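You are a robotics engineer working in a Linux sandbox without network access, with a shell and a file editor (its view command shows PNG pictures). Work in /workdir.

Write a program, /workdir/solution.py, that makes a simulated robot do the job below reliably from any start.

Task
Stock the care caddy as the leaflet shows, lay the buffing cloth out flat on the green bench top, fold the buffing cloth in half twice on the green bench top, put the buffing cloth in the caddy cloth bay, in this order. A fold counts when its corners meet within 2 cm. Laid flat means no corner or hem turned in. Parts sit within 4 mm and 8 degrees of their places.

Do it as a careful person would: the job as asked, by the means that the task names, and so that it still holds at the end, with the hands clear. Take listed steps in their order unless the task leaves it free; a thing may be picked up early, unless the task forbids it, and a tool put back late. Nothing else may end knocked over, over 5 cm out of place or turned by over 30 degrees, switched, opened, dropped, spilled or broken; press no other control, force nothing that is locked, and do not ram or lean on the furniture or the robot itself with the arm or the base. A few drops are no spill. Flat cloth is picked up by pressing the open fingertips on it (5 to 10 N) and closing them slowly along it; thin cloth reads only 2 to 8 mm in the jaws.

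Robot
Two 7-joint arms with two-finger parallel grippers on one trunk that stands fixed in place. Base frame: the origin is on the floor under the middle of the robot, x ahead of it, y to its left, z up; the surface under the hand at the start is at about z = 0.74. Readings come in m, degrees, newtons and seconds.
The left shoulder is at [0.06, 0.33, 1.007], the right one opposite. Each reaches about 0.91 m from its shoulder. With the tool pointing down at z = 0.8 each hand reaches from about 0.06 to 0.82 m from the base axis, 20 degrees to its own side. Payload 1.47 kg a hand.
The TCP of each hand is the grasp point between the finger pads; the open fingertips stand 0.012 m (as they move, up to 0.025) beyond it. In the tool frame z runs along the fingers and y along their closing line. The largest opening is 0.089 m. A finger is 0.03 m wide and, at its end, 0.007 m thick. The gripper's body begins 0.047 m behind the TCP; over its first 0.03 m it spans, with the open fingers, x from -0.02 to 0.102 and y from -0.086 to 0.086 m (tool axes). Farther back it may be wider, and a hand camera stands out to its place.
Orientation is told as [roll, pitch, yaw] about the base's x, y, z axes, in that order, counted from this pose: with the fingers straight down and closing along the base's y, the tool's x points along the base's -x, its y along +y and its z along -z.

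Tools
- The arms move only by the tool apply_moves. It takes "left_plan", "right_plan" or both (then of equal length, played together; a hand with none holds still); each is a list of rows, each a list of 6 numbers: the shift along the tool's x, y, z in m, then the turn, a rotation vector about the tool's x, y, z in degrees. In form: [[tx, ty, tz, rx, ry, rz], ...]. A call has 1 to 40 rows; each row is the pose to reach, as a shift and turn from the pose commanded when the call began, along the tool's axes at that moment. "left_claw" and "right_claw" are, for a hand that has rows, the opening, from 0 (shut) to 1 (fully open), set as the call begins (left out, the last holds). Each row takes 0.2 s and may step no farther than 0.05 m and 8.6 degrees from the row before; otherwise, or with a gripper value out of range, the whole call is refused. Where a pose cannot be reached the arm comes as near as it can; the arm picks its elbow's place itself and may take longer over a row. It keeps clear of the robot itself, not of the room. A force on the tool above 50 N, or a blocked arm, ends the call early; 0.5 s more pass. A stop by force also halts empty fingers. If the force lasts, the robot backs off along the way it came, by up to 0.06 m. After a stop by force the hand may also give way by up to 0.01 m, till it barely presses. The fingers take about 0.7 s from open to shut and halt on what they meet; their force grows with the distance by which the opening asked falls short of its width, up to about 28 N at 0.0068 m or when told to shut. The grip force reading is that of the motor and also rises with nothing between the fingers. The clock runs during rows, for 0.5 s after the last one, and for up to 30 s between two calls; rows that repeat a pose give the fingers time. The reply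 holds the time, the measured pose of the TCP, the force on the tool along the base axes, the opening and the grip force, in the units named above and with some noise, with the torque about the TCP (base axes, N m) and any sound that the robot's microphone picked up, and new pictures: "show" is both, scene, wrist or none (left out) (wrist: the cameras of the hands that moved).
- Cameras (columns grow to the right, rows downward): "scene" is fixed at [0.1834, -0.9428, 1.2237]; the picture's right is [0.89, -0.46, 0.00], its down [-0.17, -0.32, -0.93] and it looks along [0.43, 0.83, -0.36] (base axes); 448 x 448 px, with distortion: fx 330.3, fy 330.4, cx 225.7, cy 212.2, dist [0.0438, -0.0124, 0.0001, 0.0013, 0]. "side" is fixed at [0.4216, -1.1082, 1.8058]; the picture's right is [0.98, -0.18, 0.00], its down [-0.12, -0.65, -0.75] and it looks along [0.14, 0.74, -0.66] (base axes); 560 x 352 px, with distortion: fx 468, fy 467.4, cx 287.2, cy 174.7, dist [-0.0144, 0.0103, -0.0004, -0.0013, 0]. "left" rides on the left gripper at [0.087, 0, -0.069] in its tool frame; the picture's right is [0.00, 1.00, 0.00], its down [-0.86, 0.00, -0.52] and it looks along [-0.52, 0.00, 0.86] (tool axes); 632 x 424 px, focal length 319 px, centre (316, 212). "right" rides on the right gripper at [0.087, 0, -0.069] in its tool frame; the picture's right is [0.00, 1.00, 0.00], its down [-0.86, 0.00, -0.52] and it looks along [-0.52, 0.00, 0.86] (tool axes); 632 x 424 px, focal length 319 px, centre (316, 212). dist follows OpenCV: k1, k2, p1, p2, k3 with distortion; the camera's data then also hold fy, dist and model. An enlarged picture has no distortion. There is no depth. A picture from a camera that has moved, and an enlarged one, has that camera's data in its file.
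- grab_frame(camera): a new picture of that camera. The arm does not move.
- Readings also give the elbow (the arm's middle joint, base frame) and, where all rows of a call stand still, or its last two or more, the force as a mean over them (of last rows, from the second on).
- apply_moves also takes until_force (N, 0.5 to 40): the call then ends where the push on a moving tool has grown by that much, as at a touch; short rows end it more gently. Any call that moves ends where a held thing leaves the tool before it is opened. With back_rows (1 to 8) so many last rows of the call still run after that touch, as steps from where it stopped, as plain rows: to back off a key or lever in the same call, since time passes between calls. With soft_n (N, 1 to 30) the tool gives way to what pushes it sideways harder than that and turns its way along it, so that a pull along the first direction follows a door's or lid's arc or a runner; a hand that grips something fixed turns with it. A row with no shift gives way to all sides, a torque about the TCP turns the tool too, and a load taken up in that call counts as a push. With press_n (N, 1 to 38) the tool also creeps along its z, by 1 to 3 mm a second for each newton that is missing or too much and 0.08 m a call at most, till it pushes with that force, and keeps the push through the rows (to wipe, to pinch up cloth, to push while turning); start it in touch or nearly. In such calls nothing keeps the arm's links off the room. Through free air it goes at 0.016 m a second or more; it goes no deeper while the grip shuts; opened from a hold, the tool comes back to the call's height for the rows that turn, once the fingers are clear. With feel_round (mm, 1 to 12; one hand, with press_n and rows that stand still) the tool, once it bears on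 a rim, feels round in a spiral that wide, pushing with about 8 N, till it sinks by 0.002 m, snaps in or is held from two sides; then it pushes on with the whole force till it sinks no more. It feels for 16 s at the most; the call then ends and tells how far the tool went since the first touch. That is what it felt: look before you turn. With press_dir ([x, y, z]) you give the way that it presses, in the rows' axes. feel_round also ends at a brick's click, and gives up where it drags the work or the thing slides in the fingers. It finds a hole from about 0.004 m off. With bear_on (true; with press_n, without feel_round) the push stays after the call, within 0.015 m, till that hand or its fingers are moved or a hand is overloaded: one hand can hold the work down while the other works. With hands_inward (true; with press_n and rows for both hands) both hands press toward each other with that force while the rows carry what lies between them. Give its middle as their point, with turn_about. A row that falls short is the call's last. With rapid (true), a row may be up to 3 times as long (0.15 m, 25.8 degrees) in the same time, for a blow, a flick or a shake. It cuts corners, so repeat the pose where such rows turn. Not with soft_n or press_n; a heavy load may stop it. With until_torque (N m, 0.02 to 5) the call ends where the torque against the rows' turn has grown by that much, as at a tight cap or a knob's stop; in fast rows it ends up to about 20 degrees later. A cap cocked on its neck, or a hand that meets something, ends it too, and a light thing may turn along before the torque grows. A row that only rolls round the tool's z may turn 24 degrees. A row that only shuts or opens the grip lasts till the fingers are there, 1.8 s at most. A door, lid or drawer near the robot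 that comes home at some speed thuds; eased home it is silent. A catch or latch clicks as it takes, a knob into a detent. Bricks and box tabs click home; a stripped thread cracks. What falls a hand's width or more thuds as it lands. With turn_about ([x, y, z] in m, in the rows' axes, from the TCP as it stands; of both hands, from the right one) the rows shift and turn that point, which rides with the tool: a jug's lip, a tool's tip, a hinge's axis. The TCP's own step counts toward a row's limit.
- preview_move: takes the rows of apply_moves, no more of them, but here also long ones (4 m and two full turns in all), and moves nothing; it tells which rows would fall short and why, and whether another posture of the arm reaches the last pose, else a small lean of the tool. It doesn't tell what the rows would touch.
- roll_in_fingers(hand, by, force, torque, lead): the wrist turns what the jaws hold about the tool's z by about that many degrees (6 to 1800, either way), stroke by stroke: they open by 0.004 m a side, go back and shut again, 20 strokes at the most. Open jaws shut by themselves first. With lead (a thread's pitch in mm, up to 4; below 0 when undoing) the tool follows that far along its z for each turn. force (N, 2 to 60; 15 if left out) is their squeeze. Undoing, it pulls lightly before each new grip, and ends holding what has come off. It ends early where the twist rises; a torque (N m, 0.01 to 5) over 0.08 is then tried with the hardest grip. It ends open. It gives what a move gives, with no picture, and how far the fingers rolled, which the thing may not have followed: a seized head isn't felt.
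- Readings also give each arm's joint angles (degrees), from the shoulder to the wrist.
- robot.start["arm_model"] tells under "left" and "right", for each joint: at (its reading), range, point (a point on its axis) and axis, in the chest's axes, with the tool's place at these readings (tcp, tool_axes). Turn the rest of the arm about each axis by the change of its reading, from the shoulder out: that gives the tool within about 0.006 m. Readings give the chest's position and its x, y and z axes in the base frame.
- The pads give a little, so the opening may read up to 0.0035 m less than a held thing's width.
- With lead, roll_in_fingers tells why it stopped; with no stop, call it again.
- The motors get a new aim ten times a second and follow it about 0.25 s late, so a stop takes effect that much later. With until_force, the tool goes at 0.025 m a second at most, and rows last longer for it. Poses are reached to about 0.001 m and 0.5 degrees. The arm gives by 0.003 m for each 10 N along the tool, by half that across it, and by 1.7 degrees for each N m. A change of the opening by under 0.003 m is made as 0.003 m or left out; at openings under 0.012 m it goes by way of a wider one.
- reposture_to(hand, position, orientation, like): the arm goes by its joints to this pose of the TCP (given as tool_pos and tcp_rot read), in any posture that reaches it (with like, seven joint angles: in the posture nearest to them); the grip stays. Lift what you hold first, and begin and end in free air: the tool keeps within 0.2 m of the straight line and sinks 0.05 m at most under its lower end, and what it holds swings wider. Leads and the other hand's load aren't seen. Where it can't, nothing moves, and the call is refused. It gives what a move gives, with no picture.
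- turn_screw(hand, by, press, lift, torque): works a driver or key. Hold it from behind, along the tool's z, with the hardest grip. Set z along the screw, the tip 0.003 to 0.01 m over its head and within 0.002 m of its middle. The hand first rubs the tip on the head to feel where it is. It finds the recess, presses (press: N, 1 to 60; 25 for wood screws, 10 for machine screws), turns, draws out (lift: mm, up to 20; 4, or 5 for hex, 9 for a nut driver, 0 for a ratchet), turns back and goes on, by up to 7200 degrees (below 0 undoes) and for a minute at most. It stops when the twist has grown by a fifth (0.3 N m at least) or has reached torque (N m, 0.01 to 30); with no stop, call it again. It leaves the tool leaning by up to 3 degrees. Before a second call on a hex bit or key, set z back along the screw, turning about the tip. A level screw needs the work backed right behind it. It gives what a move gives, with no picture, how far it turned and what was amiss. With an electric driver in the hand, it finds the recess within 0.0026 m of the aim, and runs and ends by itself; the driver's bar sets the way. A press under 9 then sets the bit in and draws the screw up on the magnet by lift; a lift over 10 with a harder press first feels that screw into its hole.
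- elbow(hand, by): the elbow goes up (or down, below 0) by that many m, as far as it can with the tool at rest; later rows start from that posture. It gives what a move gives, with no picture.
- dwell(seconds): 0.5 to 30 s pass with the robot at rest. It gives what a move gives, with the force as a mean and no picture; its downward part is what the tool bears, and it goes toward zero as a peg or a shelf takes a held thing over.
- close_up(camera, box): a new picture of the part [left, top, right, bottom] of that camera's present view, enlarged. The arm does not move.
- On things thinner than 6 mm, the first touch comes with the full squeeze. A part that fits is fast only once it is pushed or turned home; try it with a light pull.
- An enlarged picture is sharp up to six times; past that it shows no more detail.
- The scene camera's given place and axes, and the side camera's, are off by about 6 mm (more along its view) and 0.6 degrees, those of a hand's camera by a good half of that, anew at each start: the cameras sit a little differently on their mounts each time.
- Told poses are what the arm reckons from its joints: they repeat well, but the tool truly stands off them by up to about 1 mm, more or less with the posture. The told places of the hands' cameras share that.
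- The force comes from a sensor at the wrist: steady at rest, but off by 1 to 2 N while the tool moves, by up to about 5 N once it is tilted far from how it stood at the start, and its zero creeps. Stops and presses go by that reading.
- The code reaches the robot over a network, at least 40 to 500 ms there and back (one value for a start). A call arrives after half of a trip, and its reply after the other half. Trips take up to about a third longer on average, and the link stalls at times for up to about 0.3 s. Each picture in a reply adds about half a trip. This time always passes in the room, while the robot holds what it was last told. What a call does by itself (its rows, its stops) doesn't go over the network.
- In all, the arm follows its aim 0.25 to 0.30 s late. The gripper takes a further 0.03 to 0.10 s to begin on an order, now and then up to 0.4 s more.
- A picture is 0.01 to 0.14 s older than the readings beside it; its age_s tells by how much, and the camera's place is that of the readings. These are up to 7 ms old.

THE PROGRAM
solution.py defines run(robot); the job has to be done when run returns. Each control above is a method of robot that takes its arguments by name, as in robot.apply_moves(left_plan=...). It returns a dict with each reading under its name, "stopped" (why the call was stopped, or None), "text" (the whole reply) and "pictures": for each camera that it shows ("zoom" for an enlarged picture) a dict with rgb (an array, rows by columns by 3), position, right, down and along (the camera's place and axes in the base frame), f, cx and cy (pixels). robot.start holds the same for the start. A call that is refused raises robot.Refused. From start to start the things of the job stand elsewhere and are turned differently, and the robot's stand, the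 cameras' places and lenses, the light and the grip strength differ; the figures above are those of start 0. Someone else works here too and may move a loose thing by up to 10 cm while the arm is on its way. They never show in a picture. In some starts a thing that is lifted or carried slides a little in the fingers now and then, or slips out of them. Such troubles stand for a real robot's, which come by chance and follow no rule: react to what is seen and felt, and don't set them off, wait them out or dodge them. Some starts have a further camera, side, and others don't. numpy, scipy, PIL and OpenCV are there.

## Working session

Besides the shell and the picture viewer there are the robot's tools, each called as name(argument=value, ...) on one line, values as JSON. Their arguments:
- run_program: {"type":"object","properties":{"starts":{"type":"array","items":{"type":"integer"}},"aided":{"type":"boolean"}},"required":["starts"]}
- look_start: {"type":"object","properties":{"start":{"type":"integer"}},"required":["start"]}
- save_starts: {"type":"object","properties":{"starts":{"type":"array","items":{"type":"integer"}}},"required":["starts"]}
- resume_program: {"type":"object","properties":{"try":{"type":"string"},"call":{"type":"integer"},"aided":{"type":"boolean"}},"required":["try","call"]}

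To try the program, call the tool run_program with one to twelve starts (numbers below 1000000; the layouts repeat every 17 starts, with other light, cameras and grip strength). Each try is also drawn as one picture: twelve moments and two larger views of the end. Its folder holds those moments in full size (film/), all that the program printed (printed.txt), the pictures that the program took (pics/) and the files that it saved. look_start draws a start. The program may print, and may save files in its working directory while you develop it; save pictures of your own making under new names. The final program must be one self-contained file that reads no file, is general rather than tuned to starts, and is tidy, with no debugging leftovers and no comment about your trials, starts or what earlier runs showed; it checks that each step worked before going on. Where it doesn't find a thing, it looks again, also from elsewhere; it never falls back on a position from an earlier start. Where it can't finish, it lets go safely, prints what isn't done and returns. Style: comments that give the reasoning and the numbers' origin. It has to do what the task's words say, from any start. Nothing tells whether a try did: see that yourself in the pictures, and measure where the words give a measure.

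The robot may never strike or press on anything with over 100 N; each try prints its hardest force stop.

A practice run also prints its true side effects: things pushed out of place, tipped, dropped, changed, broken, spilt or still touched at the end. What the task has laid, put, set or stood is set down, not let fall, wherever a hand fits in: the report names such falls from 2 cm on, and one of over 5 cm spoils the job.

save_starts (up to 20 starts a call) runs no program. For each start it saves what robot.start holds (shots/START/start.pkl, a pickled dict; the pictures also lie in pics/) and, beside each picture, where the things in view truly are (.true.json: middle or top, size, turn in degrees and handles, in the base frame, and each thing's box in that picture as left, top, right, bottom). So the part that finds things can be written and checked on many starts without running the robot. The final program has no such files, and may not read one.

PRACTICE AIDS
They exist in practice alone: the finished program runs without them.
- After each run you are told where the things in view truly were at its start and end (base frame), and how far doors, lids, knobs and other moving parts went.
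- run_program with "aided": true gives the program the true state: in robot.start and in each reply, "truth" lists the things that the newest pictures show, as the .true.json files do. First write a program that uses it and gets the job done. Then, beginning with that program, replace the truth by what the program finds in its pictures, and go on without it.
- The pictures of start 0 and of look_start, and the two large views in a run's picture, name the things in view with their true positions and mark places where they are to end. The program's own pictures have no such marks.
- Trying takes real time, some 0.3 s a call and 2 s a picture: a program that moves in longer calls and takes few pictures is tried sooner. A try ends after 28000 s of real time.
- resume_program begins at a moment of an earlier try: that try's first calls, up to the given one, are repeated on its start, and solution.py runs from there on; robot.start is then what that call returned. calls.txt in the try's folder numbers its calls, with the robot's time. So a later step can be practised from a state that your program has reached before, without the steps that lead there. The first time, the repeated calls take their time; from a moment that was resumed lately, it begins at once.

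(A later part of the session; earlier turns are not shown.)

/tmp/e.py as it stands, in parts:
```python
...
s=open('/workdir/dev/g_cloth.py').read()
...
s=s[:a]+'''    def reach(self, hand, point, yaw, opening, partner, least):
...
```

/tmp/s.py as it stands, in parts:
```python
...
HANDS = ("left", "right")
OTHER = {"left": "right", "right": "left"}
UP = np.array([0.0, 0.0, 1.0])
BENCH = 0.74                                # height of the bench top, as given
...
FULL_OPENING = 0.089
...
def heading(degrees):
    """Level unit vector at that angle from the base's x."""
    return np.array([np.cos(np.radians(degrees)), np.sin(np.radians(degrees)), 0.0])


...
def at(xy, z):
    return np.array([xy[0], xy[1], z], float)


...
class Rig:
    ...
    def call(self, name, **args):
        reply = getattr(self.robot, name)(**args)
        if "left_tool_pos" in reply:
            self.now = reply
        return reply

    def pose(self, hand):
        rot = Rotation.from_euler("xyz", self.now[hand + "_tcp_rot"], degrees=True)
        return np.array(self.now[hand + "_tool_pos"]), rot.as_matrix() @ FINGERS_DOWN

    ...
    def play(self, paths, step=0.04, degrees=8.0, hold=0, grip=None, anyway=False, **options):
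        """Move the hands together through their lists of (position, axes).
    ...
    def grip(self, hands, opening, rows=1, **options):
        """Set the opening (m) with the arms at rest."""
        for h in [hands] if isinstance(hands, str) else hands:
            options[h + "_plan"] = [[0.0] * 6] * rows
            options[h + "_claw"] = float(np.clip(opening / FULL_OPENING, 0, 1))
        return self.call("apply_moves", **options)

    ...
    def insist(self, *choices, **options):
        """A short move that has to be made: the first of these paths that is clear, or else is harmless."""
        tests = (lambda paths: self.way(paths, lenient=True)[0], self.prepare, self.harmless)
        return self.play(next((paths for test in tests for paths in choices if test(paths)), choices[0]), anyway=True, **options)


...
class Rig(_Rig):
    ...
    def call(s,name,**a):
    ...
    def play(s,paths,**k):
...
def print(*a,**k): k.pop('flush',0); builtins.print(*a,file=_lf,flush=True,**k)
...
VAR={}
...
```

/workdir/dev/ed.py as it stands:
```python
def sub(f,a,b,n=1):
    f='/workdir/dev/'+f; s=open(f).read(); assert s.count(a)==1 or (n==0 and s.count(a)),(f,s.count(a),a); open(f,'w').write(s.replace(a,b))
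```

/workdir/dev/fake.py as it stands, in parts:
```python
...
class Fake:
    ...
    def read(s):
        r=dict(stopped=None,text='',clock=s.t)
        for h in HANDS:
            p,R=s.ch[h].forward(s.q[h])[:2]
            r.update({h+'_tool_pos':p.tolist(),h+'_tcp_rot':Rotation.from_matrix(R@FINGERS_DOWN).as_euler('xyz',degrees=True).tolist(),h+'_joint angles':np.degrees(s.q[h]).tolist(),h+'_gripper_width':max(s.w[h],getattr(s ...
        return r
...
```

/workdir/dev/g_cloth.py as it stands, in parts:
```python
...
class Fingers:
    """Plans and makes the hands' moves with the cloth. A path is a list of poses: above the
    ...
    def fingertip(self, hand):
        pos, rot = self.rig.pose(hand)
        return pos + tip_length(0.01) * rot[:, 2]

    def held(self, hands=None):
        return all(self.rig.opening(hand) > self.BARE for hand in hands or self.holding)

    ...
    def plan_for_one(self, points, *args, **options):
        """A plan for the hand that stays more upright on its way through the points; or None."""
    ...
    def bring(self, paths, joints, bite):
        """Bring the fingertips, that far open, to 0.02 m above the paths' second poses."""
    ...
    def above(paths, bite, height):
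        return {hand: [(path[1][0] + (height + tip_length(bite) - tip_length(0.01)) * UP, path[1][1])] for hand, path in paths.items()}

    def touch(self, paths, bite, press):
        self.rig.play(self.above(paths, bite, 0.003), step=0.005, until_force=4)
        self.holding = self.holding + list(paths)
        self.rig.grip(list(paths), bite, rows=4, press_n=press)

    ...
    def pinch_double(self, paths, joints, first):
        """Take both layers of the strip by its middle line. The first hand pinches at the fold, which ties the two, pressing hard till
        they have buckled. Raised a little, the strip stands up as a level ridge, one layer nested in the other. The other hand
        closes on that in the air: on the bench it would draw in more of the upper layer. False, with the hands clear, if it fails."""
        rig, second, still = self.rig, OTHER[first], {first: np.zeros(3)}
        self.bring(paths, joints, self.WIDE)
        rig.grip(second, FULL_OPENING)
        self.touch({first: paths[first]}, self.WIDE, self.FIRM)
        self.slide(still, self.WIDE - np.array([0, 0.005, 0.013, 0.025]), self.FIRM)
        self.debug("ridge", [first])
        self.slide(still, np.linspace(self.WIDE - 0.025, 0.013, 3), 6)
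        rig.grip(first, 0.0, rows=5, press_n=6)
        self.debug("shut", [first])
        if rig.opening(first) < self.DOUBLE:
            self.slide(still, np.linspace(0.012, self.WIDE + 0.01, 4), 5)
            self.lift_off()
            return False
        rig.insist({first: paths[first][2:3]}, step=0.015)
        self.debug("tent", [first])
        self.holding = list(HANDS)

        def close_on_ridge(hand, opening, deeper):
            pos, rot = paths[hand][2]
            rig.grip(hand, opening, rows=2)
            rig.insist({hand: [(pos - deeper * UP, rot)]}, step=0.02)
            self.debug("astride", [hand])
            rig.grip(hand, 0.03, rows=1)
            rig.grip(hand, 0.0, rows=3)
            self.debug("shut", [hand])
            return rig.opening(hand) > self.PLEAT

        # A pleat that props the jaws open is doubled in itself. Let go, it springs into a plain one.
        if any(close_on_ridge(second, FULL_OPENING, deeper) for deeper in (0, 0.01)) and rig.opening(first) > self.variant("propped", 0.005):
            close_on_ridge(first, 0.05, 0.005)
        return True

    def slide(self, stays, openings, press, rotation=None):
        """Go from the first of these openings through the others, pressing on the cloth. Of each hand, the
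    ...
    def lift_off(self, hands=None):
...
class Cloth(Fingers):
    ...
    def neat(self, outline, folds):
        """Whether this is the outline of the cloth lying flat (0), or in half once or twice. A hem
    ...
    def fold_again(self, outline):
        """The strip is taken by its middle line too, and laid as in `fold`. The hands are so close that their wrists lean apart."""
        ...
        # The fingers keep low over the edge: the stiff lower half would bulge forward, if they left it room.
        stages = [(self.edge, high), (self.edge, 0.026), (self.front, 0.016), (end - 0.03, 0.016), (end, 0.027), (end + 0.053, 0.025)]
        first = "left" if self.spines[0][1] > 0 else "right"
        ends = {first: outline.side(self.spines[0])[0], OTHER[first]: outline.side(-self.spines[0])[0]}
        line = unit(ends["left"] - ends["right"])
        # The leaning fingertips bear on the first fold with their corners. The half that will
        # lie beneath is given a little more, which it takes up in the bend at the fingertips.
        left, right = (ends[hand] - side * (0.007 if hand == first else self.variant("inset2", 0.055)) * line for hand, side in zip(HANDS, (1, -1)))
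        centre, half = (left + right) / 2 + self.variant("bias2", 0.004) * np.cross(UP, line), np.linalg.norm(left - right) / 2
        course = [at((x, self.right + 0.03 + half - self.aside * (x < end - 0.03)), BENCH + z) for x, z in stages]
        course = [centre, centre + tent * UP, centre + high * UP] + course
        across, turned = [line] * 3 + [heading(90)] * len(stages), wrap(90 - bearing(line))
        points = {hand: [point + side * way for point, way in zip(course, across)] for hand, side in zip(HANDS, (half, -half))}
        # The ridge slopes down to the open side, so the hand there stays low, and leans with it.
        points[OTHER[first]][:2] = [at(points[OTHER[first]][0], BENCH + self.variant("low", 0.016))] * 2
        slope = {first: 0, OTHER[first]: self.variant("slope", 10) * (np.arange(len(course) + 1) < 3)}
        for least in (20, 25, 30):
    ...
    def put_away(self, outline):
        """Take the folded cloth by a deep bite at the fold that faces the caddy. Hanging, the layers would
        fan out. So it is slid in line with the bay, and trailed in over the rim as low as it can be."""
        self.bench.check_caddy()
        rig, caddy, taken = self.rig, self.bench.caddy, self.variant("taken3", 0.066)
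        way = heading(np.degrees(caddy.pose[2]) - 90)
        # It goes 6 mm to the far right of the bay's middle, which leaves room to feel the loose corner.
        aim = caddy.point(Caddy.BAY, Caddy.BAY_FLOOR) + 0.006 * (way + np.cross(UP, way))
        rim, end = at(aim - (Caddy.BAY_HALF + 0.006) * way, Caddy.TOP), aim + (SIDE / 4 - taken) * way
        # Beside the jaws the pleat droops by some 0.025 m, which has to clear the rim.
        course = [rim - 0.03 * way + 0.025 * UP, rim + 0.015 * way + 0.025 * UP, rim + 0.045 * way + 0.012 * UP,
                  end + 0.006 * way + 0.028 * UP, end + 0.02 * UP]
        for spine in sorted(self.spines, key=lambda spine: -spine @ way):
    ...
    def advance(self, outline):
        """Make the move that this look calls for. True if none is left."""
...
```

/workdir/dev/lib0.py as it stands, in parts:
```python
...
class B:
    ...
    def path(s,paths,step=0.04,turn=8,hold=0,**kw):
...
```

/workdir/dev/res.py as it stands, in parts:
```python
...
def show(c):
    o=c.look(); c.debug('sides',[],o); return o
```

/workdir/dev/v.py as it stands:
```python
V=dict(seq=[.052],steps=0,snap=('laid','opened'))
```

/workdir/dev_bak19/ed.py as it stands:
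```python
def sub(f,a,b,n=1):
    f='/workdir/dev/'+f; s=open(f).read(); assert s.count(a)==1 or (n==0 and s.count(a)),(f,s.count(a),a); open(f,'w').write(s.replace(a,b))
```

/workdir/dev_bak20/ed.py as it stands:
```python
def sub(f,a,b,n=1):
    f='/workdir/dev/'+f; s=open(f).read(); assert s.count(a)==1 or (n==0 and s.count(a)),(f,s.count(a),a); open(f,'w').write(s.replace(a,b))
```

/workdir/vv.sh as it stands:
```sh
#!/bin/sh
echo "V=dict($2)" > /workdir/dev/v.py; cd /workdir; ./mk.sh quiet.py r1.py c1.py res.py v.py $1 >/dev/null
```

```bash
cd /workdir && cat dev/f_cloth.py; cat dev/story.py; cat dev/specs.sh
```

```text
# ---------------------------------------------------------------------------
# The cloth as seen from above
# ---------------------------------------------------------------------------
SIDE = 0.294        # the cloth is a square of this side (measured in pictures)


def cross2(a, b):
    return a[..., 0] * b[..., 1] - a[..., 1] * b[..., 0]


class Tip:
    """A point that sticks out of the outline. `inward` halves its angle, and
    `merit` is near 1 for one of the cloth's own corners that lies flat and alone."""

    def __init__(self, point, inward, angle, merit):
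        self.point, self.inward, self.angle, self.merit = point, inward, angle, merit


class Outline:
    """The cloth's outline on the level z: `points` run round it 1 mm apart, counter-clockwise."""

    CELL = 0.001

    def __init__(self, view, pixels, mask, z):
        self.view, self.pixels, self.z = view, pixels, z
        self.sight = cv2.erode(mask, np.ones((5, 5)), borderValue=0)
        rim = max(cv2.findContours(pixels, cv2.RETR_EXTERNAL, cv2.CHAIN_APPROX_NONE)[0], key=len)[:, 0]
        self.whole = view.sample(self.sight, rim).min() > 0.5
        points = ndimage.gaussian_filter1d(view.onto(rim, z)[:, :2], 1.0, axis=0, mode="wrap")
        self.area = cross2(points, np.roll(points, -1, 0)).sum() / 2
        points, self.area = points[::1 if self.area > 0 else -1], abs(self.area)
        closed = np.vstack([points, points[:1]])
        run = np.r_[0, np.cumsum(np.linalg.norm(np.diff(closed, axis=0), axis=1))]
        steps = np.arange(0, run[-1], self.CELL)
        self.points = np.stack([np.interp(steps, run, closed[:, i]) for i in (0, 1)], 1)
        self.middle = at((self.points.min(0) + self.points.max(0)) / 2, z)
        moments = cv2.moments(self.points.astype(np.float32) * 1000)
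        self.centre = np.array([moments["m10"] / moments["m00"] / 1000, moments["m01"] / moments["m00"] / 1000, z])

    @staticmethod
    def orange(view):
        return (view.hue > 14) & (view.hue < 40) & (view.saturation > 0.52)

    @staticmethod
    def paint(view, mask, wood):
        """The cloth's pixels, or None. Its rounded edges shine pale, so the orange is grown by a little
        into whatever is redder than green. The caddy's `wood` has the same hue, but not half the colour."""
        red, green, blue = cv2.split(view.smooth)
        orange = Outline.orange(view) & (mask > 0.5)
        pure = orange & (view.saturation > 0.8) & (red - blue > 0.9)
        if not pure.any():
            return None
        colour = (red - blue) / np.median((red - blue)[pure])
        orange &= (colour > 0.2) & (~wood | ((view.saturation > 0.7) & (colour > 0.55)))
        orange = cv2.morphologyEx(orange.astype(np.uint8), cv2.MORPH_OPEN, np.ones((3, 3)))
        reach = 2 * int(view.f / 110) + 1
        pixels = orange | (cv2.dilate(orange, np.ones((reach, reach))) & (red > 1.1 * green) & (colour > 0.1) & (mask > 0.5) & ~wood)
        pixels = cv2.morphologyEx(pixels, cv2.MORPH_CLOSE, np.ones((reach, reach)))     # over the shade in a crease
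        count, labels, stats, _ = cv2.connectedComponentsWithStats(pixels)
        if count < 2 or stats[1:, cv2.CC_STAT_AREA].max() < (view.f / 15) ** 2:
            return None
        return ndimage.binary_fill_holes(labels == 1 + np.argmax(stats[1:, cv2.CC_STAT_AREA])).astype(np.uint8)

    def covers(self, points):
        return self.view.sample(self.pixels.astype(np.float32), self.view.project(points))

    def bite(self, point, closing, opening):
        """The place nearest to the point where fingers that close along that heading
        stand wholly on the cloth (they are 7 mm thick and 30 mm wide); or None."""
        along, across = (opening / 2 + 0.011) * heading(closing), heading(closing + 90)
        probes = np.array([a * along + b * across for a, b in
                           ((1, 0.005), (1, -0.005), (-1, 0.005), (-1, -0.005), (0, 0.015), (0, -0.015))])
        places = at(point, self.z) + level_grid((-0.07, -0.07), (0.07, 0.07), 0.0015, 0).reshape(-1, 3)
        places = places[self.covers(places[:, None] + probes).min(1) > 0.5]
        return places[np.argmin(np.linalg.norm(places - point, axis=1))] if len(places) else None

    def creased(self, point, radius=0.018):
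        """The share of the cloth round this point that is a hem or crease lying over other cloth. There
        the brightness changes by over 3 % in a millimetre; on smooth cloth by half that at most."""
        patch = self.view.project(point + level_grid((-radius,) * 2, (radius,) * 2, 0.0005, 0))
        bright = cv2.GaussianBlur(self.view.sample(self.view.log, patch)[..., :2].mean(2), (0, 0), 1.4)
        inner = cv2.erode(self.view.sample(self.pixels, patch), cv2.getStructuringElement(cv2.MORPH_ELLIPSE, (13, 13)))
        return ((np.hypot(*np.gradient(bright)) > 0.015) * inner).sum() / max(inner.sum(), 400)

    def seams(self):
        """The points (0.7 mm apart) where a hem or a ridge shows within the outline. A hem is a line of 1 to 2 mm
        that is a few per cent darker or paler; summed over 20 mm, it stands well out of the grain."""
        cell = 0.0007
        grid = level_grid(self.points.min(0), self.points.max(0), cell, self.z)
        pixels = self.view.project(grid)
        inside = self.view.sample(self.pixels * self.sight, pixels) > 0.99
        depth = cv2.distanceTransform(np.pad(inside, 1).astype(np.uint8), cv2.DIST_L2, 3)[1:-1, 1:-1] * cell
        bright = self.view.sample(self.view.log, pixels)[..., :2].mean(2)
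        inner = (depth > 0.003).astype(np.float32)
        fine, coarse = (cv2.GaussianBlur(bright * inner, (0, 0), s) / (cv2.GaussianBlur(inner, (0, 0), s) + 1e-6) for s in (1, 3))
        normals = np.array([heading(angle) for angle in range(0, 180, 12)])
        offsets, lines = np.indices((31, 31)).transpose(1, 2, 0) - 15, []
        for normal in normals[:, :2]:
            kernel = np.exp(-(offsets @ normal) ** 2 / 1.2 - cross2(offsets, normal) ** 2 / 128)
            lines.append(np.abs(cv2.filter2D((fine - coarse) * inner, -1, kernel / kernel.sum())))
        strength = np.max(lines, 0) * (depth > 0.006)
        grain = np.median(strength[depth > 0.006])
        labels, count = ndimage.label(strength > 2.1 * grain, np.ones((3, 3)))
        found = np.r_[False, ndimage.maximum(strength, labels, np.arange(1, count + 1)) > 3.2 * grain][labels]
        return grid[found]

    def flaps(self):
        """Where a hem may lie turned in, the likeliest first: near each corner and the middle of each side, a point
        0.018 m within the seams there (room for two fingertips), and the heading outward across them."""
        seams, flaps = self.seams(), []
        corners = np.c_[cv2.boxPoints(cv2.minAreaRect(self.points.astype(np.float32))), np.full(4, self.z)]
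        for site, radius in [(c, 0.1) for c in corners] + [(m, 0.075) for m in (corners + np.roll(corners, 1, 0)) / 2]:
            near = seams[np.linalg.norm(seams - site, axis=1) < radius]
            if len(near) > 200:
                middle = near.mean(0)
                along, way = np.linalg.svd(near - middle, full_matrices=False)[2][:2]
                way *= np.sign(way @ (middle - self.centre))
                lane = near[np.abs((near - middle) @ along) < 0.018] - middle
                if len(lane):
                    flaps.append((len(near) * radius ** 3, middle + (np.percentile(lane @ way, 3) - 0.018) * way, bearing(way)))
        return [flap for _, *flap in sorted(flaps, key=lambda f: -f[0])]

    def tips(self):
        """Every bulge of the outline. An own corner has straight hems that meet sharply at a
        right angle, and no crease close by; where a fold ends, the outline is rounded."""
        points, count = self.points, len(self.points)
        back, ahead = np.roll(points, 9, 0) - points, np.roll(points, -9, 0) - points
        angles = np.degrees(np.arctan2(cross2(ahead, back), (ahead * back).sum(1))) % 360
        sharpest = (angles == ndimage.minimum_filter1d(angles, 17, mode="wrap")) & (angles < 152)
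        tips = []
        clear = self.view.sample(self.sight, self.view.project(np.c_[points, np.full(count, self.z)])) > 0.99
        for i in np.flatnonzero(sharpest & ndimage.minimum_filter1d(clear, 21, mode="wrap")):
            ways, feet, bends = [], [], []
            for sense in (1, -1):
                hem = points[(i + sense * np.arange(3, 20)) % count]
                _, spread, axes = np.linalg.svd(hem - hem.mean(0))
                ways.append(axes[0] * np.sign(axes[0] @ (hem[-1] - hem[0])))
                feet.append(hem.mean(0))
                bends.append(spread[1] / np.sqrt(len(hem)))
            angle = np.degrees(np.arctan2(cross2(*ways), ways[0] @ ways[1])) % 360
            inward = at(turn(UP, np.radians(angle / 2))[:2, :2] @ ways[0], 0)
            meet = feet[0] + ways[0] * cross2(feet[1] - feet[0], ways[1]) / max(cross2(*ways), 0.2)
            blunt = np.linalg.norm(points - meet, axis=1).min()
            creased = self.creased(at(points[i], self.z) + 0.018 * inward)
            merit = np.exp(-((angle - 90) / 25) ** 2 - (max(blunt - 0.0012, 0) / 0.0015) ** 2
                           - (max(bends) / 0.0008) ** 2 - (creased / 0.15) ** 2)
            tip = Tip(at(meet if blunt < 0.003 else points[i], self.z), inward, angle, merit)
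            tip.info = blunt, max(bends), creased
            tips.append(tip)
        return tips

    def middles(self):
        """The middles of the quadrangle's sides; each lies before the corner of the same number."""
        corners = self.quadrangle()[0]
        return (corners + np.roll(corners, 1, 0)) / 2

    def side(self, way):
        """The middle of the quadrangle's side that faces that way, and its outward normal."""
        corners, middles = self.quadrangle()[0], self.middles()
        i = np.argmax(middles @ way)
        return at(middles[i], BENCH), unit(np.cross(corners[i] - corners[i - 1], UP))

    def quadrangle(self):
        """The four corners of the quadrangle that follows the outline best, in its
        order, and how far from it the outline strays at most."""
        hull = cv2.convexHull(self.points.astype(np.float32))
        corners = cv2.boxPoints(cv2.minAreaRect(hull)).astype(float)
        corners = corners[::1 if cross2(corners[1] - corners[0], corners[2] - corners[1]) > 0 else -1]
        for _ in range(3):
            ways = np.array([unit(b - a) for a, b in zip(corners, np.roll(corners, -1, 0))])
            nearest = np.argmin(np.abs(cross2(ways, self.points[:, None] - corners)), 1)
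            if np.bincount(nearest, minlength=4).min() < 20:
                return np.c_[corners, np.full(4, self.z)], 1.0
            lines = [cv2.fitLine(self.points[nearest == k].astype(np.float32) * 1000, cv2.DIST_HUBER, 0, 0.01, 0.01)[:, 0]
                     for k in range(4)]
            corners = np.array([a[2:] + a[:2] * cross2(b[2:] - a[2:], b[:2]) / cross2(a[:2], b[:2])
                                for a, b in zip(np.roll(lines, 1, 0), lines)], float) / 1000
        ways = np.array([unit(b - a) for a, b in zip(corners, np.roll(corners, -1, 0))])
        stray = np.abs(cross2(ways, self.points[:, None] - corners)).min(1).max()
        missing = np.linalg.norm(self.points[:, None] - corners, axis=2).min(0).max()
        return np.c_[corners, np.full(4, self.z)], max(stray, missing)
# story.py RUN_startS [from [to]]: top views and side snapshots in order
exec(open('/workdir/dev/ld.py').read())
import os
ims=[]; N=int(os.environ.get('N',330))
for spec in sys.argv[1:]:
    run,*r=spec.split(':'); lo=int(r[0]) if r and r[0] else 0; hi=int(r[1]) if len(r)>1 else 9999
    run=run.replace('/','_start')
    fs=sorted(glob.glob(f'runs/{run}/p*[rl].pkl')+([] if os.environ.get('TOP') else glob.glob(f'runs/{run}/x*.pkl')),key=lambda f:int(os.path.basename(f)[1:4]))
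    for f in fs:
        b=os.path.basename(f); n=int(b[1:4])
        if not lo<=n<=hi: continue
        if b[0]=='x':
            im=pickle.load(open(f,'rb'))['pic']['rgb'][:,:,::-1]; h,w=im.shape[:2]; im=np.ascontiguousarray(im[:,max(w-h,0)//2:max(w-h,0)//2+h])
        else:
            d=pickle.load(open(f,'rb'))
            if d['who'] not in ('look','enlarged') or d['pic']['f']<345: continue
            v=load(f); o=outline_of(v)
            if o is None: continue
            im=draw_outline(v,o,d['truth'].get('buffing cloth',{}).get('own_corners'),size=N,span=max(0.25,np.ptp(o.points,axis=0).max()+0.07))
        im=cv2.resize(im,(N,N),interpolation=cv2.INTER_AREA); cv2.putText(im,run.split('start')[1]+' '+b[1:-4],(4,16),0,0.5,(255,255,255),2); ims.append(im)
montage(ims,min(1980//N,len(ims)),size=(N,N)); print(len(ims))
#!/bin/bash
# specs.sh RUN regex
for d in $(ls -d /workdir/runs/$1_start* | sort -V); do grep LOOK $d/log.txt | grep -E "$2" | awk -v s=${d##*start} -v r=$1 '{n=substr($1,2); printf "%s/%s:%d:%d ", r,s,n-1,n}'; done
```

```bash
cd /workdir && for f in $(ls runs/1[0-3]*_start*/log.txt); do grep -B2 -A1 " felt " $f | grep -E "felt|LOOK|stacked" | sed -E 's/.*(bay=. neat=.).*(apart [0-9]+)/\1 \2/; s/.* felt /felt /' | tr '\n' ' ' | sed "s|^|$(echo $f | cut -d/ -f2) |; s/stacked True/T\n   /g; s/stacked False/F\n   /g"; done; echo; N=330 TOP=1 python3 dev/story.py $(dev/specs.sh 123 'folds=2.*bay=0')
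```

```text
114_start85 bay=0 neat=0 apart 24 felt [18, 39]    F
    114_start90 bay=0 neat=1 apart 19 felt [29, 38]    T
    114_start93 bay=0 neat=1 apart 26 felt [11, 39]    F
    116_start75 bay=0 neat=1 apart 14 felt [31, 32]    T
    117_start102 bay=0 neat=1 apart 14 felt [33, 36]    T
    117_start104 bay=0 neat=1 apart 26 felt [26, 39]    F
    bay=0 neat=1 apart 31 felt [7, 38]    F
    117_start110 bay=0 neat=1 apart 27 felt [10, 37]    F
    123_start119 bay=0 neat=1 apart 10 felt [37, 30]    T
    123_start120 bay=0 neat=1 apart 13 felt [33, 27]    T
    123_start124 bay=0 neat=1 apart 45 felt [12, 34]    F
    123_start126 bay=0 neat=1 apart 16 felt [44, 40]    T
    bay=0 neat=1 apart 19 felt [44, 39]    T
    bay=1 neat=1 apart 20 felt [20, 37]    F
    123_start133 bay=0 neat=1 apart 21 felt [29, 32]    T
    123_start135 bay=0 neat=1 apart 122 felt [33, 40]    T
    123_start138 bay=0 neat=1 apart 16 felt [28, 25]    T
    127_start75 bay=1 neat=0 apart 12 felt [15, 23] F
    134_start75 bay=1 neat=1 apart 9 felt [34, 24] T
    
18
```

View /workdir/v/a.png

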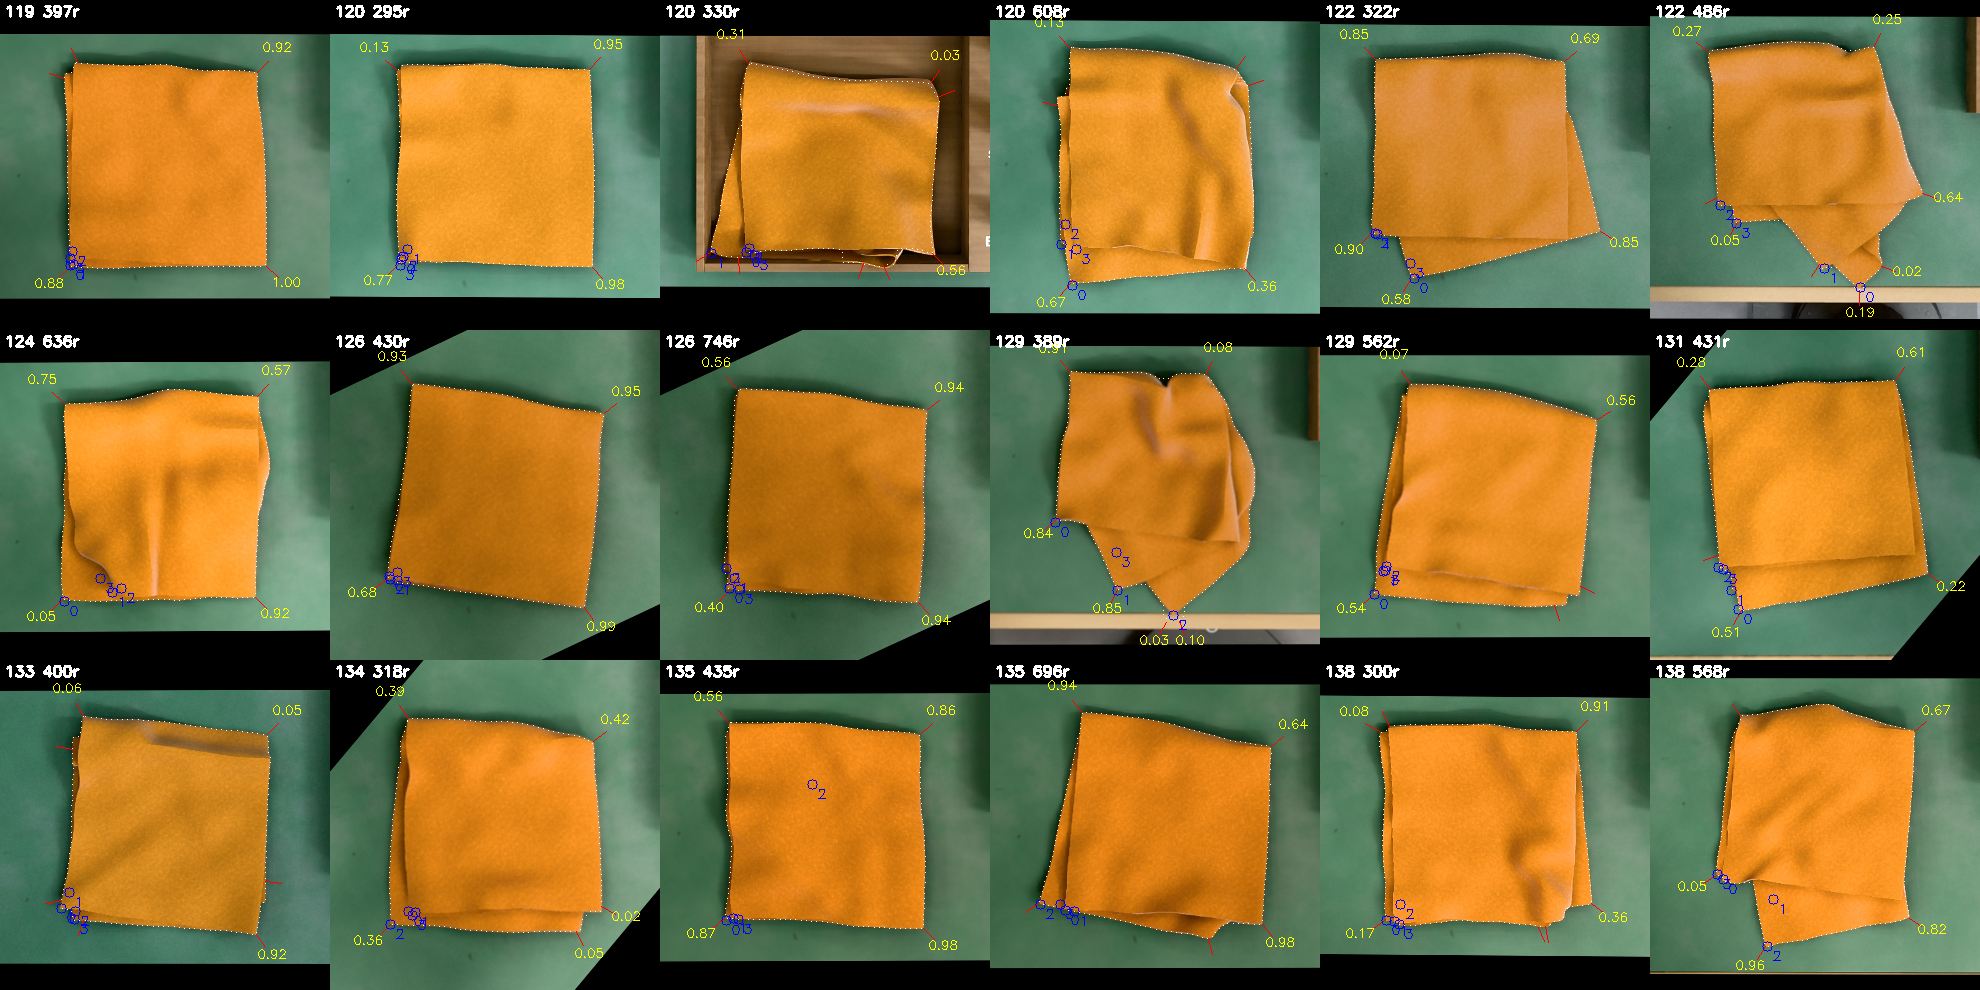

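```bash
cd /workdir/dev && cat res.py && python3 - <<'E'
exec(open('/workdir/dev/ed.py').read())
sub('g_cloth.py','self.variant("taken3", 0.066)','self.variant("taken3", 0.052)')
sub('g_cloth.py','''        if any(close_on_ridge(second, FULL_OPENING, deeper) for deeper in (0, 0.01)) and rig.opening(first) > self.variant("propped", 0.005):
            close_on_ridge(first, 0.05, 0.005)
''','''        if any(close_on_ridge(second, FULL_OPENING, deeper) for deeper in (0, 0.01)):
            for hand, propped in ((first, 0.005), (second, 0.006)) * 2:
                if rig.opening(hand) > propped and self.held([OTHER[hand]]):
                    close_on_ridge(hand, 0.05, 0.005)
''')
sub('g_cloth.py','self.variant("bias2", 0.004)','self.variant("bias2", 0.002)')
E
cat > x35.py <<'E'
SNAP=V.get('snap',()); WRIST=V.get('wrist',()); VAR.update(V)
def tc(c): return np.array(c.rig.truth['buffing cloth']['own_corners'])*1e3
def go(c,b,g):
    print(V); c.folds=2; c.spines=[heading(-90),heading(0)]; c.spot=at((0.42,0.2),BENCH)
    o=show(c); order=np.argsort(tc(c)[:,2]); print(tc(c)[order].round().tolist())
    for press,off,opening,closing,d in V['seq']:
        t0=tc(c)[order]
        p=at(o.centre[:2]+off,BENCH+0.004)
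        plan=c.plan_for_one([p,p+at(d,0)],closing,0,(opening,opening),turning=(1,2))
        (hand,(_,start,end)),=plan[0].items()
        c.bring(*plan,opening); c.holding=[hand]
        g.play(c.above(plan[0],opening,0.0),step=0.003,until_force=1.0); g.grip(hand,opening,rows=4,press_n=press)
        g.go(hand,g.pose(hand)[0]+end[0]-start[0],end[1],step=0.004,anyway=True,press_n=press); F=g.now[hand+'_wrist_force']
        c.lift_off(); o=show(c)
        print('  DRAG',press,off,opening,d,F,(tc(c)[order]-t0).round().tolist())
E
cd .. && ./vv.sh x35.py "seq=[(1.0,(0,-.05),.07,0,(-.015,0)),(2.5,(0,-.05),.07,0,(-.015,0)),(1.5,(0,0),.07,90,(-.015,0))]"
```

```text
RES=[(430.2, 'go', [0.532, -0.102, 0.0], 0.278, 0.5650000000000001, [0.7450000000000003, -0.059999999999999616, -0.0075], [0.0011120515734027731, 0.0006910989664741953, -0.003981740923875266, -0.004520917277213641, -0.00011232357111068011, -0.00046518923622835775], True, [0.397, 0.26, 0.743]), (453.2, 'go', [0.532, -0.102, 0.0], 0.278, 0.5650000000000001, [0.7450000000000003, -0.059999999999999616, -0.0075], [0.0011120515734027731, 0.0006910989664741953, -0.003981740923875266, -0.004520917277213641, -0.00011232357111068011, -0.00046518923622835775], True, [0.458, 0.258, 0.743])]
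def run(robot):
    b=Bench.__new__(Bench); g=b.rig=Rig(robot); b.steps=leaflet_steps(); b.parts=sum(b.steps,[])
    t=g.call('dwell',seconds=0.5)['clock']; _,fn,cad,b.front,g.wall_y,lf,mt,g.hasside,sp=min(RES,key=lambda r:abs(r[0]+1-t))
    b.caddy=Caddy(cad); b.leaflet=np.array(lf); g.obstacles=Leaflet.blocks(b.leaflet); g.mount['right']=np.array(mt)
    for p in b.parts: p.pose=p.seat(b.caddy); p.seated=True
    c=Cloth(b); c.spot=at(sp,BENCH); print(fn,time.strftime('%X'))
    try: globals()[fn](c,b,g)
    except Exception: print(traceback.format_exc()[-900:])
    print('rt',round(time.time()-g.t0),g.now['clock']-t,time.strftime('%X'))
def show(c):
    o=c.look(); c.debug('sides',[],o); return o
```

resume_program(try="122_start75", call=312, aided=true)

```text
start 75: the program ran to its end; ended at 580 s after 35 calls; force stops 0; side effects: none; picture: runs/136_start75/film.png
truly, at the start (base frame, m): guitar polish bottle middle [0.365, -0.163, 0.796], turned -120.0 degrees; lemon oil bottle middle [0.333, -0.273, 0.789], turned 77.0 degrees; fret paste tin middle [0.32, 0.146, 0.753], turned -50.0 degrees; string cleaner stick middle [0.285, -0.28, 0.78], turned -107.0 degrees; fret eraser middle [0.343, -0.029, 0.754], turned 161.0 degrees; dusting brush middle [0.342, 0.026, 0.79], turned -79.0 degrees; buffing cloth middle [0.458, 0.246, 0.763], its own corners [[0.409, 0.25, 0.741], [0.428, 0.142, 0.741], [0.392, 0.236, 0.796], [0.547, 0.356, 0.741]], 23% lying open; green bench top top [0.678, 0.135, 0.74], turned 90.0 degrees; caddy cloth bay top [0.532, -0.036, 0.746], turned 90.0 degrees; care caddy middle [0.532, -0.102, 0.757], turned -90.0 degrees; care kit leaflet middle [0.841, -0.05, 0.873], turned -89.0 degrees
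truly, at the end (base frame, m): guitar polish bottle middle [0.598, -0.23, 0.804], turned -121.0 degrees; lemon oil bottle middle [0.598, -0.162, 0.797], turned 136.0 degrees; fret paste tin middle [0.531, -0.231, 0.775], turned 43.0 degrees; string cleaner stick middle [0.536, -0.161, 0.788], turned 173.0 degrees; fret eraser middle [0.467, -0.229, 0.774], turned 90.0 degrees; dusting brush middle [0.473, -0.16, 0.798], turned -80.0 degrees; buffing cloth middle [0.367, 0.207, 0.744], its own corners [[0.306, 0.284, 0.749], [0.303, 0.283, 0.745], [0.306, 0.282, 0.743], [0.304, 0.278, 0.741]], 26% lying open; green bench top top [0.678, 0.135, 0.74], turned 90.0 degrees; caddy cloth bay top [0.532, -0.036, 0.746], turned 90.0 degrees
```

```bash
cd /workdir; d=$(ls -dt runs/*_start75 | head -1); cut -c1-260 $d/log.txt; N=330 TOP=1 python3 dev/story.py $(basename $d)
```

```text
go 15:06:10
{'seq': [(1.0, (0, -0.05), 0.07, 0, (-0.015, 0)), (2.5, (0, -0.05), 0.07, 0, (-0.015, 0)), (1.5, (0, 0), 0.07, 90, (-0.015, 0))]}
#4 t=531 LOOK folds=2 open=0.25 whole=True bay=0 neat=1 sides [150, 147, 144, 150] stray 3 mid [413, 205] truth [[348, 283, 748], [344, 281, 745], [347, 281, 743], [346, 276, 741]] 0.26 0.755 apart 10
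[[346.0, 276.0, 741.0], [347.0, 281.0, 743.0], [344.0, 281.0, 745.0], [348.0, 283.0, 748.0]]
#15 t=549 LOOK folds=2 open=0.25 whole=True bay=0 neat=1 sides [150, 146, 144, 150] stray 3 mid [399, 204] truth [[335, 284, 748], [331, 282, 745], [334, 281, 743], [333, 276, 741]] 0.26 0.755 apart 11
  DRAG 1.0 (0, -0.05) 0.07 (-0.015, 0) [1.1, -0.8, 1.8] [[-13.0, 0.0, 0.0], [-13.0, 0.0, 0.0], [-13.0, 1.0, 0.0], [-13.0, 1.0, 0.0]]
#25 t=563 LOOK folds=2 open=0.25 whole=True bay=0 neat=1 sides [150, 146, 144, 150] stray 3 mid [385, 205] truth [[322, 285, 748], [318, 283, 745], [320, 282, 743], [319, 278, 741]] 0.26 0.755 apart 10
  DRAG 2.5 (0, -0.05) 0.07 (-0.015, 0) [1.1, -0.6, 1.8] [[-14.0, 2.0, 0.0], [-14.0, 1.0, 0.0], [-13.0, 1.0, 0.0], [-13.0, 1.0, 0.0]]
#35 t=580 LOOK folds=2 open=0.26 whole=True bay=0 neat=1 sides [150, 148, 145, 149] stray 5 mid [370, 204] truth [[306, 284, 749], [303, 283, 745], [306, 282, 743], [304, 278, 741]] 0.26 0.755 apart 10
  DRAG 1.5 (0, 0) 0.07 (-0.015, 0) [1.4, -0.5, 1.8] [[-15.0, 0.0, 0.0], [-14.0, 0.0, 0.0], [-15.0, 0.0, 0.0], [-16.0, -1.0, 1.0]]
rt 43 49.69999999999993 15:06:53
4
```

View /workdir/v/a.png

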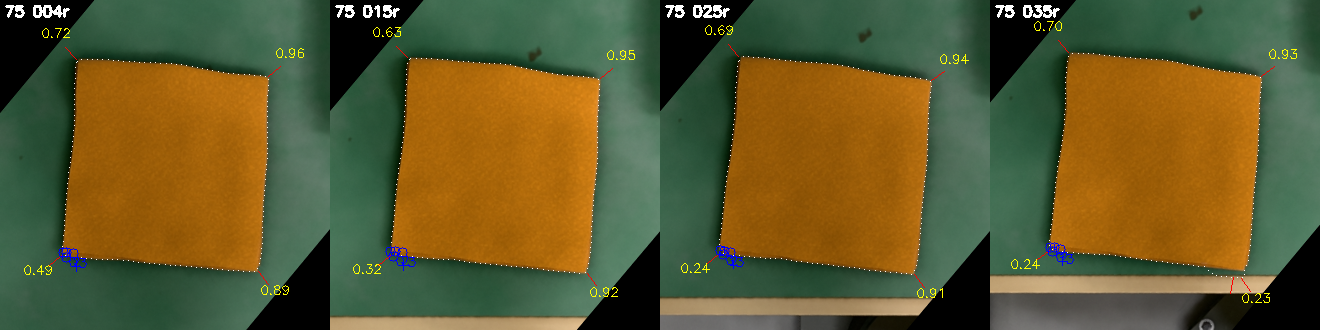

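```bash
cd /workdir/dev && sed -n 1,60p b_view.py | head -120; grep -n "def " a_motion.py b_view.py; sed -n '/    def play/,/    def swing_elbow/p' a_motion.py | head -120
```

```text
# ---------------------------------------------------------------------------
# Pictures
# ---------------------------------------------------------------------------
# Each camera has its own cast and brightness, so pictures are scaled till the
# green top has this colour. The paints are ranges of hue (degrees), saturation
# and brightness after that, measured on the things and widened for shadows.
GREEN_TOP = np.array([0.6, 1.0, 0.8], np.float32)
PAINTS = {
    "green": ((128, 172), (0.16, 0.72), (0.20, 1.9)),
    "wood": ((18, 42), (0.38, 0.70), (0.45, 2.3)),
    "orange": ((16, 39), (0.60, 1.00), (0.55, 9.0)),
    "yellow": ((38, 62), (0.55, 1.00), (0.45, 9.0)),
    "red": ((-15, 19), (0.62, 1.00), (0.30, 9.0)),
    "blue": ((198, 230), (0.40, 1.00), (0.35, 9.0)),
    "emerald": ((66, 156), (0.63, 1.00), (0.30, 2.2)),     # glossy: over wood it turns olive
    "grey": ((172, 260), (0.04, 0.40), (0.25, 2.1)),
    "paper": ((-30, 330), (0.00, 0.20), (1.05, 9.0)),
    "white": ((-30, 330), (0.00, 0.26), (0.60, 9.0)),
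    "black": ((-30, 330), (0.00, 1.00), (0.00, 1.25)),
}


class View:
    """A picture with its camera. `mount` is how the hand camera truly sits
    against its told place: a shift (m) and a turn (radians) in its own axes.
    `light` is the green top's colour in this camera, if already known."""

    def __init__(self, picture, mount=np.zeros(6), light=None, spare_light=None):
        self.rgb = np.ascontiguousarray(picture["rgb"])
        self.f, self.middle = picture["f"], np.array([picture["cx"], picture["cy"]])
        axes = np.column_stack([picture["right"], picture["down"], picture["along"]])
        self.told = np.array(picture["position"]), Rotation.from_matrix(axes).as_matrix()
        self.seat(mount)
        smooth = cv2.GaussianBlur(self.rgb.astype(np.float32), (0, 0), 0.8)    # against the grain
        if light is None:
            hue, saturation, value = cv2.split(cv2.cvtColor(smooth, cv2.COLOR_RGB2HSV))
            green = (hue > 115) & (hue < 180) & (saturation > 0.25) & (value > 40)
            light = np.median(smooth[green], 0) if green.mean() > 0.05 else spare_light
        self.light = light
        self.smooth = smooth / 115 if light is None else smooth / light * GREEN_TOP
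        self.hue, self.saturation, self.value = cv2.split(cv2.cvtColor(self.smooth, cv2.COLOR_RGB2HSV))
        self.hue[self.hue > 330] -= 360
        self.log = np.log(self.smooth + 0.2)               # in this, edges in shadow count as much
        self.free = np.ones(self.hue.shape, np.float32)    # 0 where the hand hides the room
        self.painted = {}

    def paint(self, name):
        """1 where the picture has that colour, else 0."""
        if name not in self.painted:
            mask = self.free > 0
            for channel, (low, high) in zip((self.hue, self.saturation, self.value), PAINTS[name]):
                mask &= (channel >= low) & (channel <= high)
            if name == "black":                # a glossy cap's top mirrors the lamp as grey
                mask &= (self.value < 0.75) | (self.saturation < 0.25)
            if name in ("black", "white"):     # as against the green top in shadow, or worn pale
                mask &= (self.hue < 128) | (self.hue > 172) | (self.saturation < 0.2) | (self.value < 0.2)
            self.painted[name] = mask.astype(np.float32)
        return self.painted[name]
a_motion.py:27:def tip_length(opening):
a_motion.py:34:def hand_boxes(opening):
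a_motion.py:50:def box_points(box, spacing):
a_motion.py:58:def hand_points(opening, spacing=0.011):
a_motion.py:65:    def __init__(self, centre, axes, half, radius=0.0):
a_motion.py:68:    def points(self):
a_motion.py:71:    def distance(self, points):
a_motion.py:77:def turn(axis, angle):
a_motion.py:84:def rotvec(matrix):
a_motion.py:88:def heading(degrees):
a_motion.py:93:def bearing(vector):
a_motion.py:97:def wrap(degrees, period=360.0):
a_motion.py:101:def unit(vector):
a_motion.py:105:def at(xy, z):
a_motion.py:109:def attitude(yaw, lean=0.0, toward=0.0):
a_motion.py:125:    def __init__(self, model, chest):
a_motion.py:134:    def forward(self, q):
a_motion.py:146:    def swivel(points):
a_motion.py:154:    def solve(self, q, pos, rot, swivel=None, rounds=8):
a_motion.py:174:    def posture(self, pos, rot, swivel, like=None):
a_motion.py:193:    def spheres(self, q):
a_motion.py:205:def between(start, goal, share, spin):
a_motion.py:227:    def __init__(self, robot):
a_motion.py:237:    def call(self, name, **args):
a_motion.py:243:    def pose(self, hand):
a_motion.py:247:    def joints(self):
a_motion.py:250:    def opening(self, hand):
a_motion.py:254:    def off_the_room(self, centres, radii):
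a_motion.py:259:    def room(self, joints, hands):
a_motion.py:268:    def slack(self, joints, hands):
a_motion.py:277:    def follow(self, joints, rows, lenient=False):
a_motion.py:293:    def way(self, paths, joints=None, lenient=False):
a_motion.py:305:    def harmless(self, paths):
a_motion.py:317:    def postures(self, poses, choices=None, room=0.012):
a_motion.py:336:    def rehearsals(self, paths, choices=None, room=0.012):
a_motion.py:342:    def rehearse(self, paths, choices=None):
a_motion.py:345:    def fits(self, hand, poses):
a_motion.py:350:    def rows(starts, paths, step, degrees, spins=None):
a_motion.py:366:    def play(self, paths, step=0.04, degrees=8.0, hold=0, grip=None, anyway=False, **options):
a_motion.py:388:    def go(self, hand, pos, rot=None, **options):
a_motion.py:392:    def grip(self, hands, opening, rows=1, **options):
a_motion.py:399:    def swing_elbow(self, hand, goal=None, tolerance=8.0):
a_motion.py:430:    def prepare(self, paths):
a_motion.py:442:    def insist(self, *choices, **options):
b_view.py:30:    def __init__(self, picture, mount=np.zeros(6), light=None, spare_light=None):
b_view.py:49:    def paint(self, name):
b_view.py:62:    def edges(self):
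b_view.py:67:    def without(self, bodies, margin=3, base=None):
b_view.py:80:    def seat(self, mount):
b_view.py:85:    def project(self, points):
b_view.py:89:    def onto(self, pixels, z):
b_view.py:95:    def inside(self, pixels, border=0):
b_view.py:101:    def sample(image, pixels):
b_view.py:110:def hand_view(rig, hand, reply=None):
b_view.py:125:def climb(score, start, steps, rounds=3):
b_view.py:138:def placed(poses, local):
b_view.py:148:def share(view, image, points, least=0.25):
b_view.py:156:def level_grid(low, high, cell, z):
b_view.py:163:def edge_pixels(view, points):
b_view.py:171:def find_edges(view, image, points, outward, reach, signed=True):
b_view.py:194:def circle_outline(centre, radius, count):
b_view.py:202:def line_outline(start, end, outward, count):
b_view.py:208:def joined(parts):
    def play(self, paths, step=0.04, degrees=8.0, hold=0, grip=None, anyway=False, **options):
        """Move the hands together through their lists of (position, axes).
        `anyway` is for short moves, such as letting go, that need not go well as long as they are harmless."""
        spins = self.way(paths)[0] or self.way(paths, lenient=True)[0]
        if spins is None and not (anyway and self.harmless(paths)):
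            raise Failed(f"there is no clear way for the {' and '.join(paths)} arm")
        starts = {h: self.pose(h) for h in paths}
        rows = {h: r + r[-1:] * hold for h, r in self.rows(starts, paths, step, degrees, spins).items()}
        for first in range(0, len(next(iter(rows.values()))), 40):
            for h in paths:
                pos, rot = starts[h]
                part = rows[h][first:first + 40]
                options[h + "_plan"] = [np.r_[(p - pos) @ rot, np.degrees(rotvec(rot.T @ r))].tolist()
                                        for p, r in part]
                if grip is not None:
                    options[h + "_claw"] = float(np.clip(grip / FULL_OPENING, 0, 1))
                starts[h] = part[-1]
            reply = self.call("apply_moves", **options)
            if reply["stopped"]:
                break
        return reply

    def go(self, hand, pos, rot=None, **options):
        rot = self.pose(hand)[1] if rot is None else rot
        return self.play({hand: [(np.asarray(pos, float), rot)]}, **options)

    def grip(self, hands, opening, rows=1, **options):
        """Set the opening (m) with the arms at rest."""
        for h in [hands] if isinstance(hands, str) else hands:
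            options[h + "_plan"] = [[0.0] * 6] * rows
            options[h + "_claw"] = float(np.clip(opening / FULL_OPENING, 0, 1))
        return self.call("apply_moves", **options)

    def swing_elbow(self, hand, goal=None, tolerance=8.0):
```

```bash
cd /workdir/dev && python3 - <<'E'
exec(open('/workdir/dev/ed.py').read())
sub('g_cloth.py','''                    close_on_ridge(hand, 0.05, 0.005)
        return True
''','''                    close_on_ridge(hand, 0.05, 0.005)
        self.debug("both", [])
        if self.variant("abort", 0):
            self.flatten_ridge(paths, first)
            return False
        return True

    def flatten_ridge(self, paths, first):
        """Lower the ridge, which pushes the strip's ends out again, and spread the pleat."""
        rig, second = self.rig, OTHER[first]
        rig.insist({hand: [(path[1][0] + (0.012 if hand == first else -0.006) * UP, path[1][1])] for hand, path in paths.items()}, step=0.008)
        self.debug("lowered", [first])
        rig.grip(second, FULL_OPENING, rows=3)
        self.lift_off([second])
        rig.go(first, *paths[first][1], step=0.005, until_force=4, anyway=True)
        self.slide({first: np.zeros(3)}, np.linspace(0.012, FULL_OPENING, 5), 5)
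        self.lift_off()
''')
sub('g_cloth.py','''        rig.grip(second, FULL_OPENING)
        self.touch({first''','''        rig.grip(second, FULL_OPENING)
        self.debug("before", [])
        self.touch({first''')
sub('g_cloth.py','''        rig.insist({first: paths[first][2:3]}, step=0.015)
''','''        self.debug("pleat", [])
        rig.insist({first: paths[first][2:3]}, step=0.015)
''')
E
cat > c3.py <<'E'
_cd0=Fingers.debug
def _cd3(s,tag,hands,*a):
    _cd0(s,tag,hands,*a)
    if tag in ('before','pleat','tent','both'):
        for h in (HANDS if tag!='tent' else ['left']):
            reply=s.rig.call('grab_frame',camera=h)
            pickle.dump(dict(pic=reply['pictures'][h],hand=h,mount=s.rig.mount[h],read={k:x for k,x in s.rig.now.items() if k not in('pictures','text')},truth=dict(s.rig.truth),who=tag),open(f'w{s.rig.n:03d}_{tag}_{h[0]}.pkl','wb'))
        t=s.rig.truth.get('buffing cloth')
        if t: print('    TC',tag,np.round(np.array(t['own_corners'])*1e3).astype(int).tolist(),[np.round(s.fingertip(h)*1e3).astype(int).tolist() for h in HANDS])
Fingers.debug=_cd3
E
cat > x36.py <<'E'
SNAP=V.get('snap',()); WRIST=V.get('wrist',()); VAR.update(V)
def go(c,b,g):
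    print(V); c.folds=1; c.spines=[heading(V.get("spine",0))]
    o=show(c); c.advance(o)
    for v in V['seq']:
        VAR.update(v); o=show(c)
        if not c.neat(o,1): return
        c.fold_again(o)
    show(c)
E
cd .. && ./vv.sh "x36.py c3.py" "snap=('both','lowered'),seq=[dict(abort=1),dict(abort=0)]"
```

```text
(no output)
```

resume_program(try="103_start75", call=243, aided=true)

```text
start 75: the program ran to its end; ended at 526 s after 58 calls; force stops 0; side effects: none; picture: runs/137_start75/film.png
truly, at the start (base frame, m): guitar polish bottle middle [0.365, -0.163, 0.796], turned -120.0 degrees; lemon oil bottle middle [0.333, -0.273, 0.789], turned 77.0 degrees; fret paste tin middle [0.32, 0.146, 0.753], turned -50.0 degrees; string cleaner stick middle [0.285, -0.28, 0.78], turned -107.0 degrees; fret eraser middle [0.343, -0.029, 0.754], turned 161.0 degrees; dusting brush middle [0.342, 0.026, 0.79], turned -79.0 degrees; buffing cloth middle [0.458, 0.246, 0.763], its own corners [[0.409, 0.25, 0.741], [0.428, 0.142, 0.741], [0.392, 0.236, 0.796], [0.547, 0.356, 0.741]], 23% lying open; green bench top top [0.678, 0.135, 0.74], turned 90.0 degrees; caddy cloth bay top [0.532, -0.036, 0.746], turned 90.0 degrees; care caddy middle [0.532, -0.102, 0.757], turned -90.0 degrees; care kit leaflet middle [0.841, -0.05, 0.873], turned -89.0 degrees
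truly, at the end (base frame, m): guitar polish bottle middle [0.598, -0.23, 0.804], turned -121.0 degrees; lemon oil bottle middle [0.598, -0.162, 0.797], turned 136.0 degrees; fret paste tin middle [0.531, -0.231, 0.775], turned 43.0 degrees; string cleaner stick middle [0.536, -0.161, 0.788], turned 173.0 degrees; fret eraser middle [0.467, -0.229, 0.774], turned 90.0 degrees; dusting brush middle [0.473, -0.16, 0.798], turned -80.0 degrees; buffing cloth middle [0.473, 0.26, 0.746], its own corners [[0.358, 0.337, 0.746], [0.356, 0.336, 0.741], [0.593, 0.33, 0.741], [0.589, 0.331, 0.748]], 43% lying open; green bench top top [0.678, 0.135, 0.74], turned 90.0 degrees; caddy cloth bay top [0.532, -0.036, 0.746], turned 90.0 degrees
```

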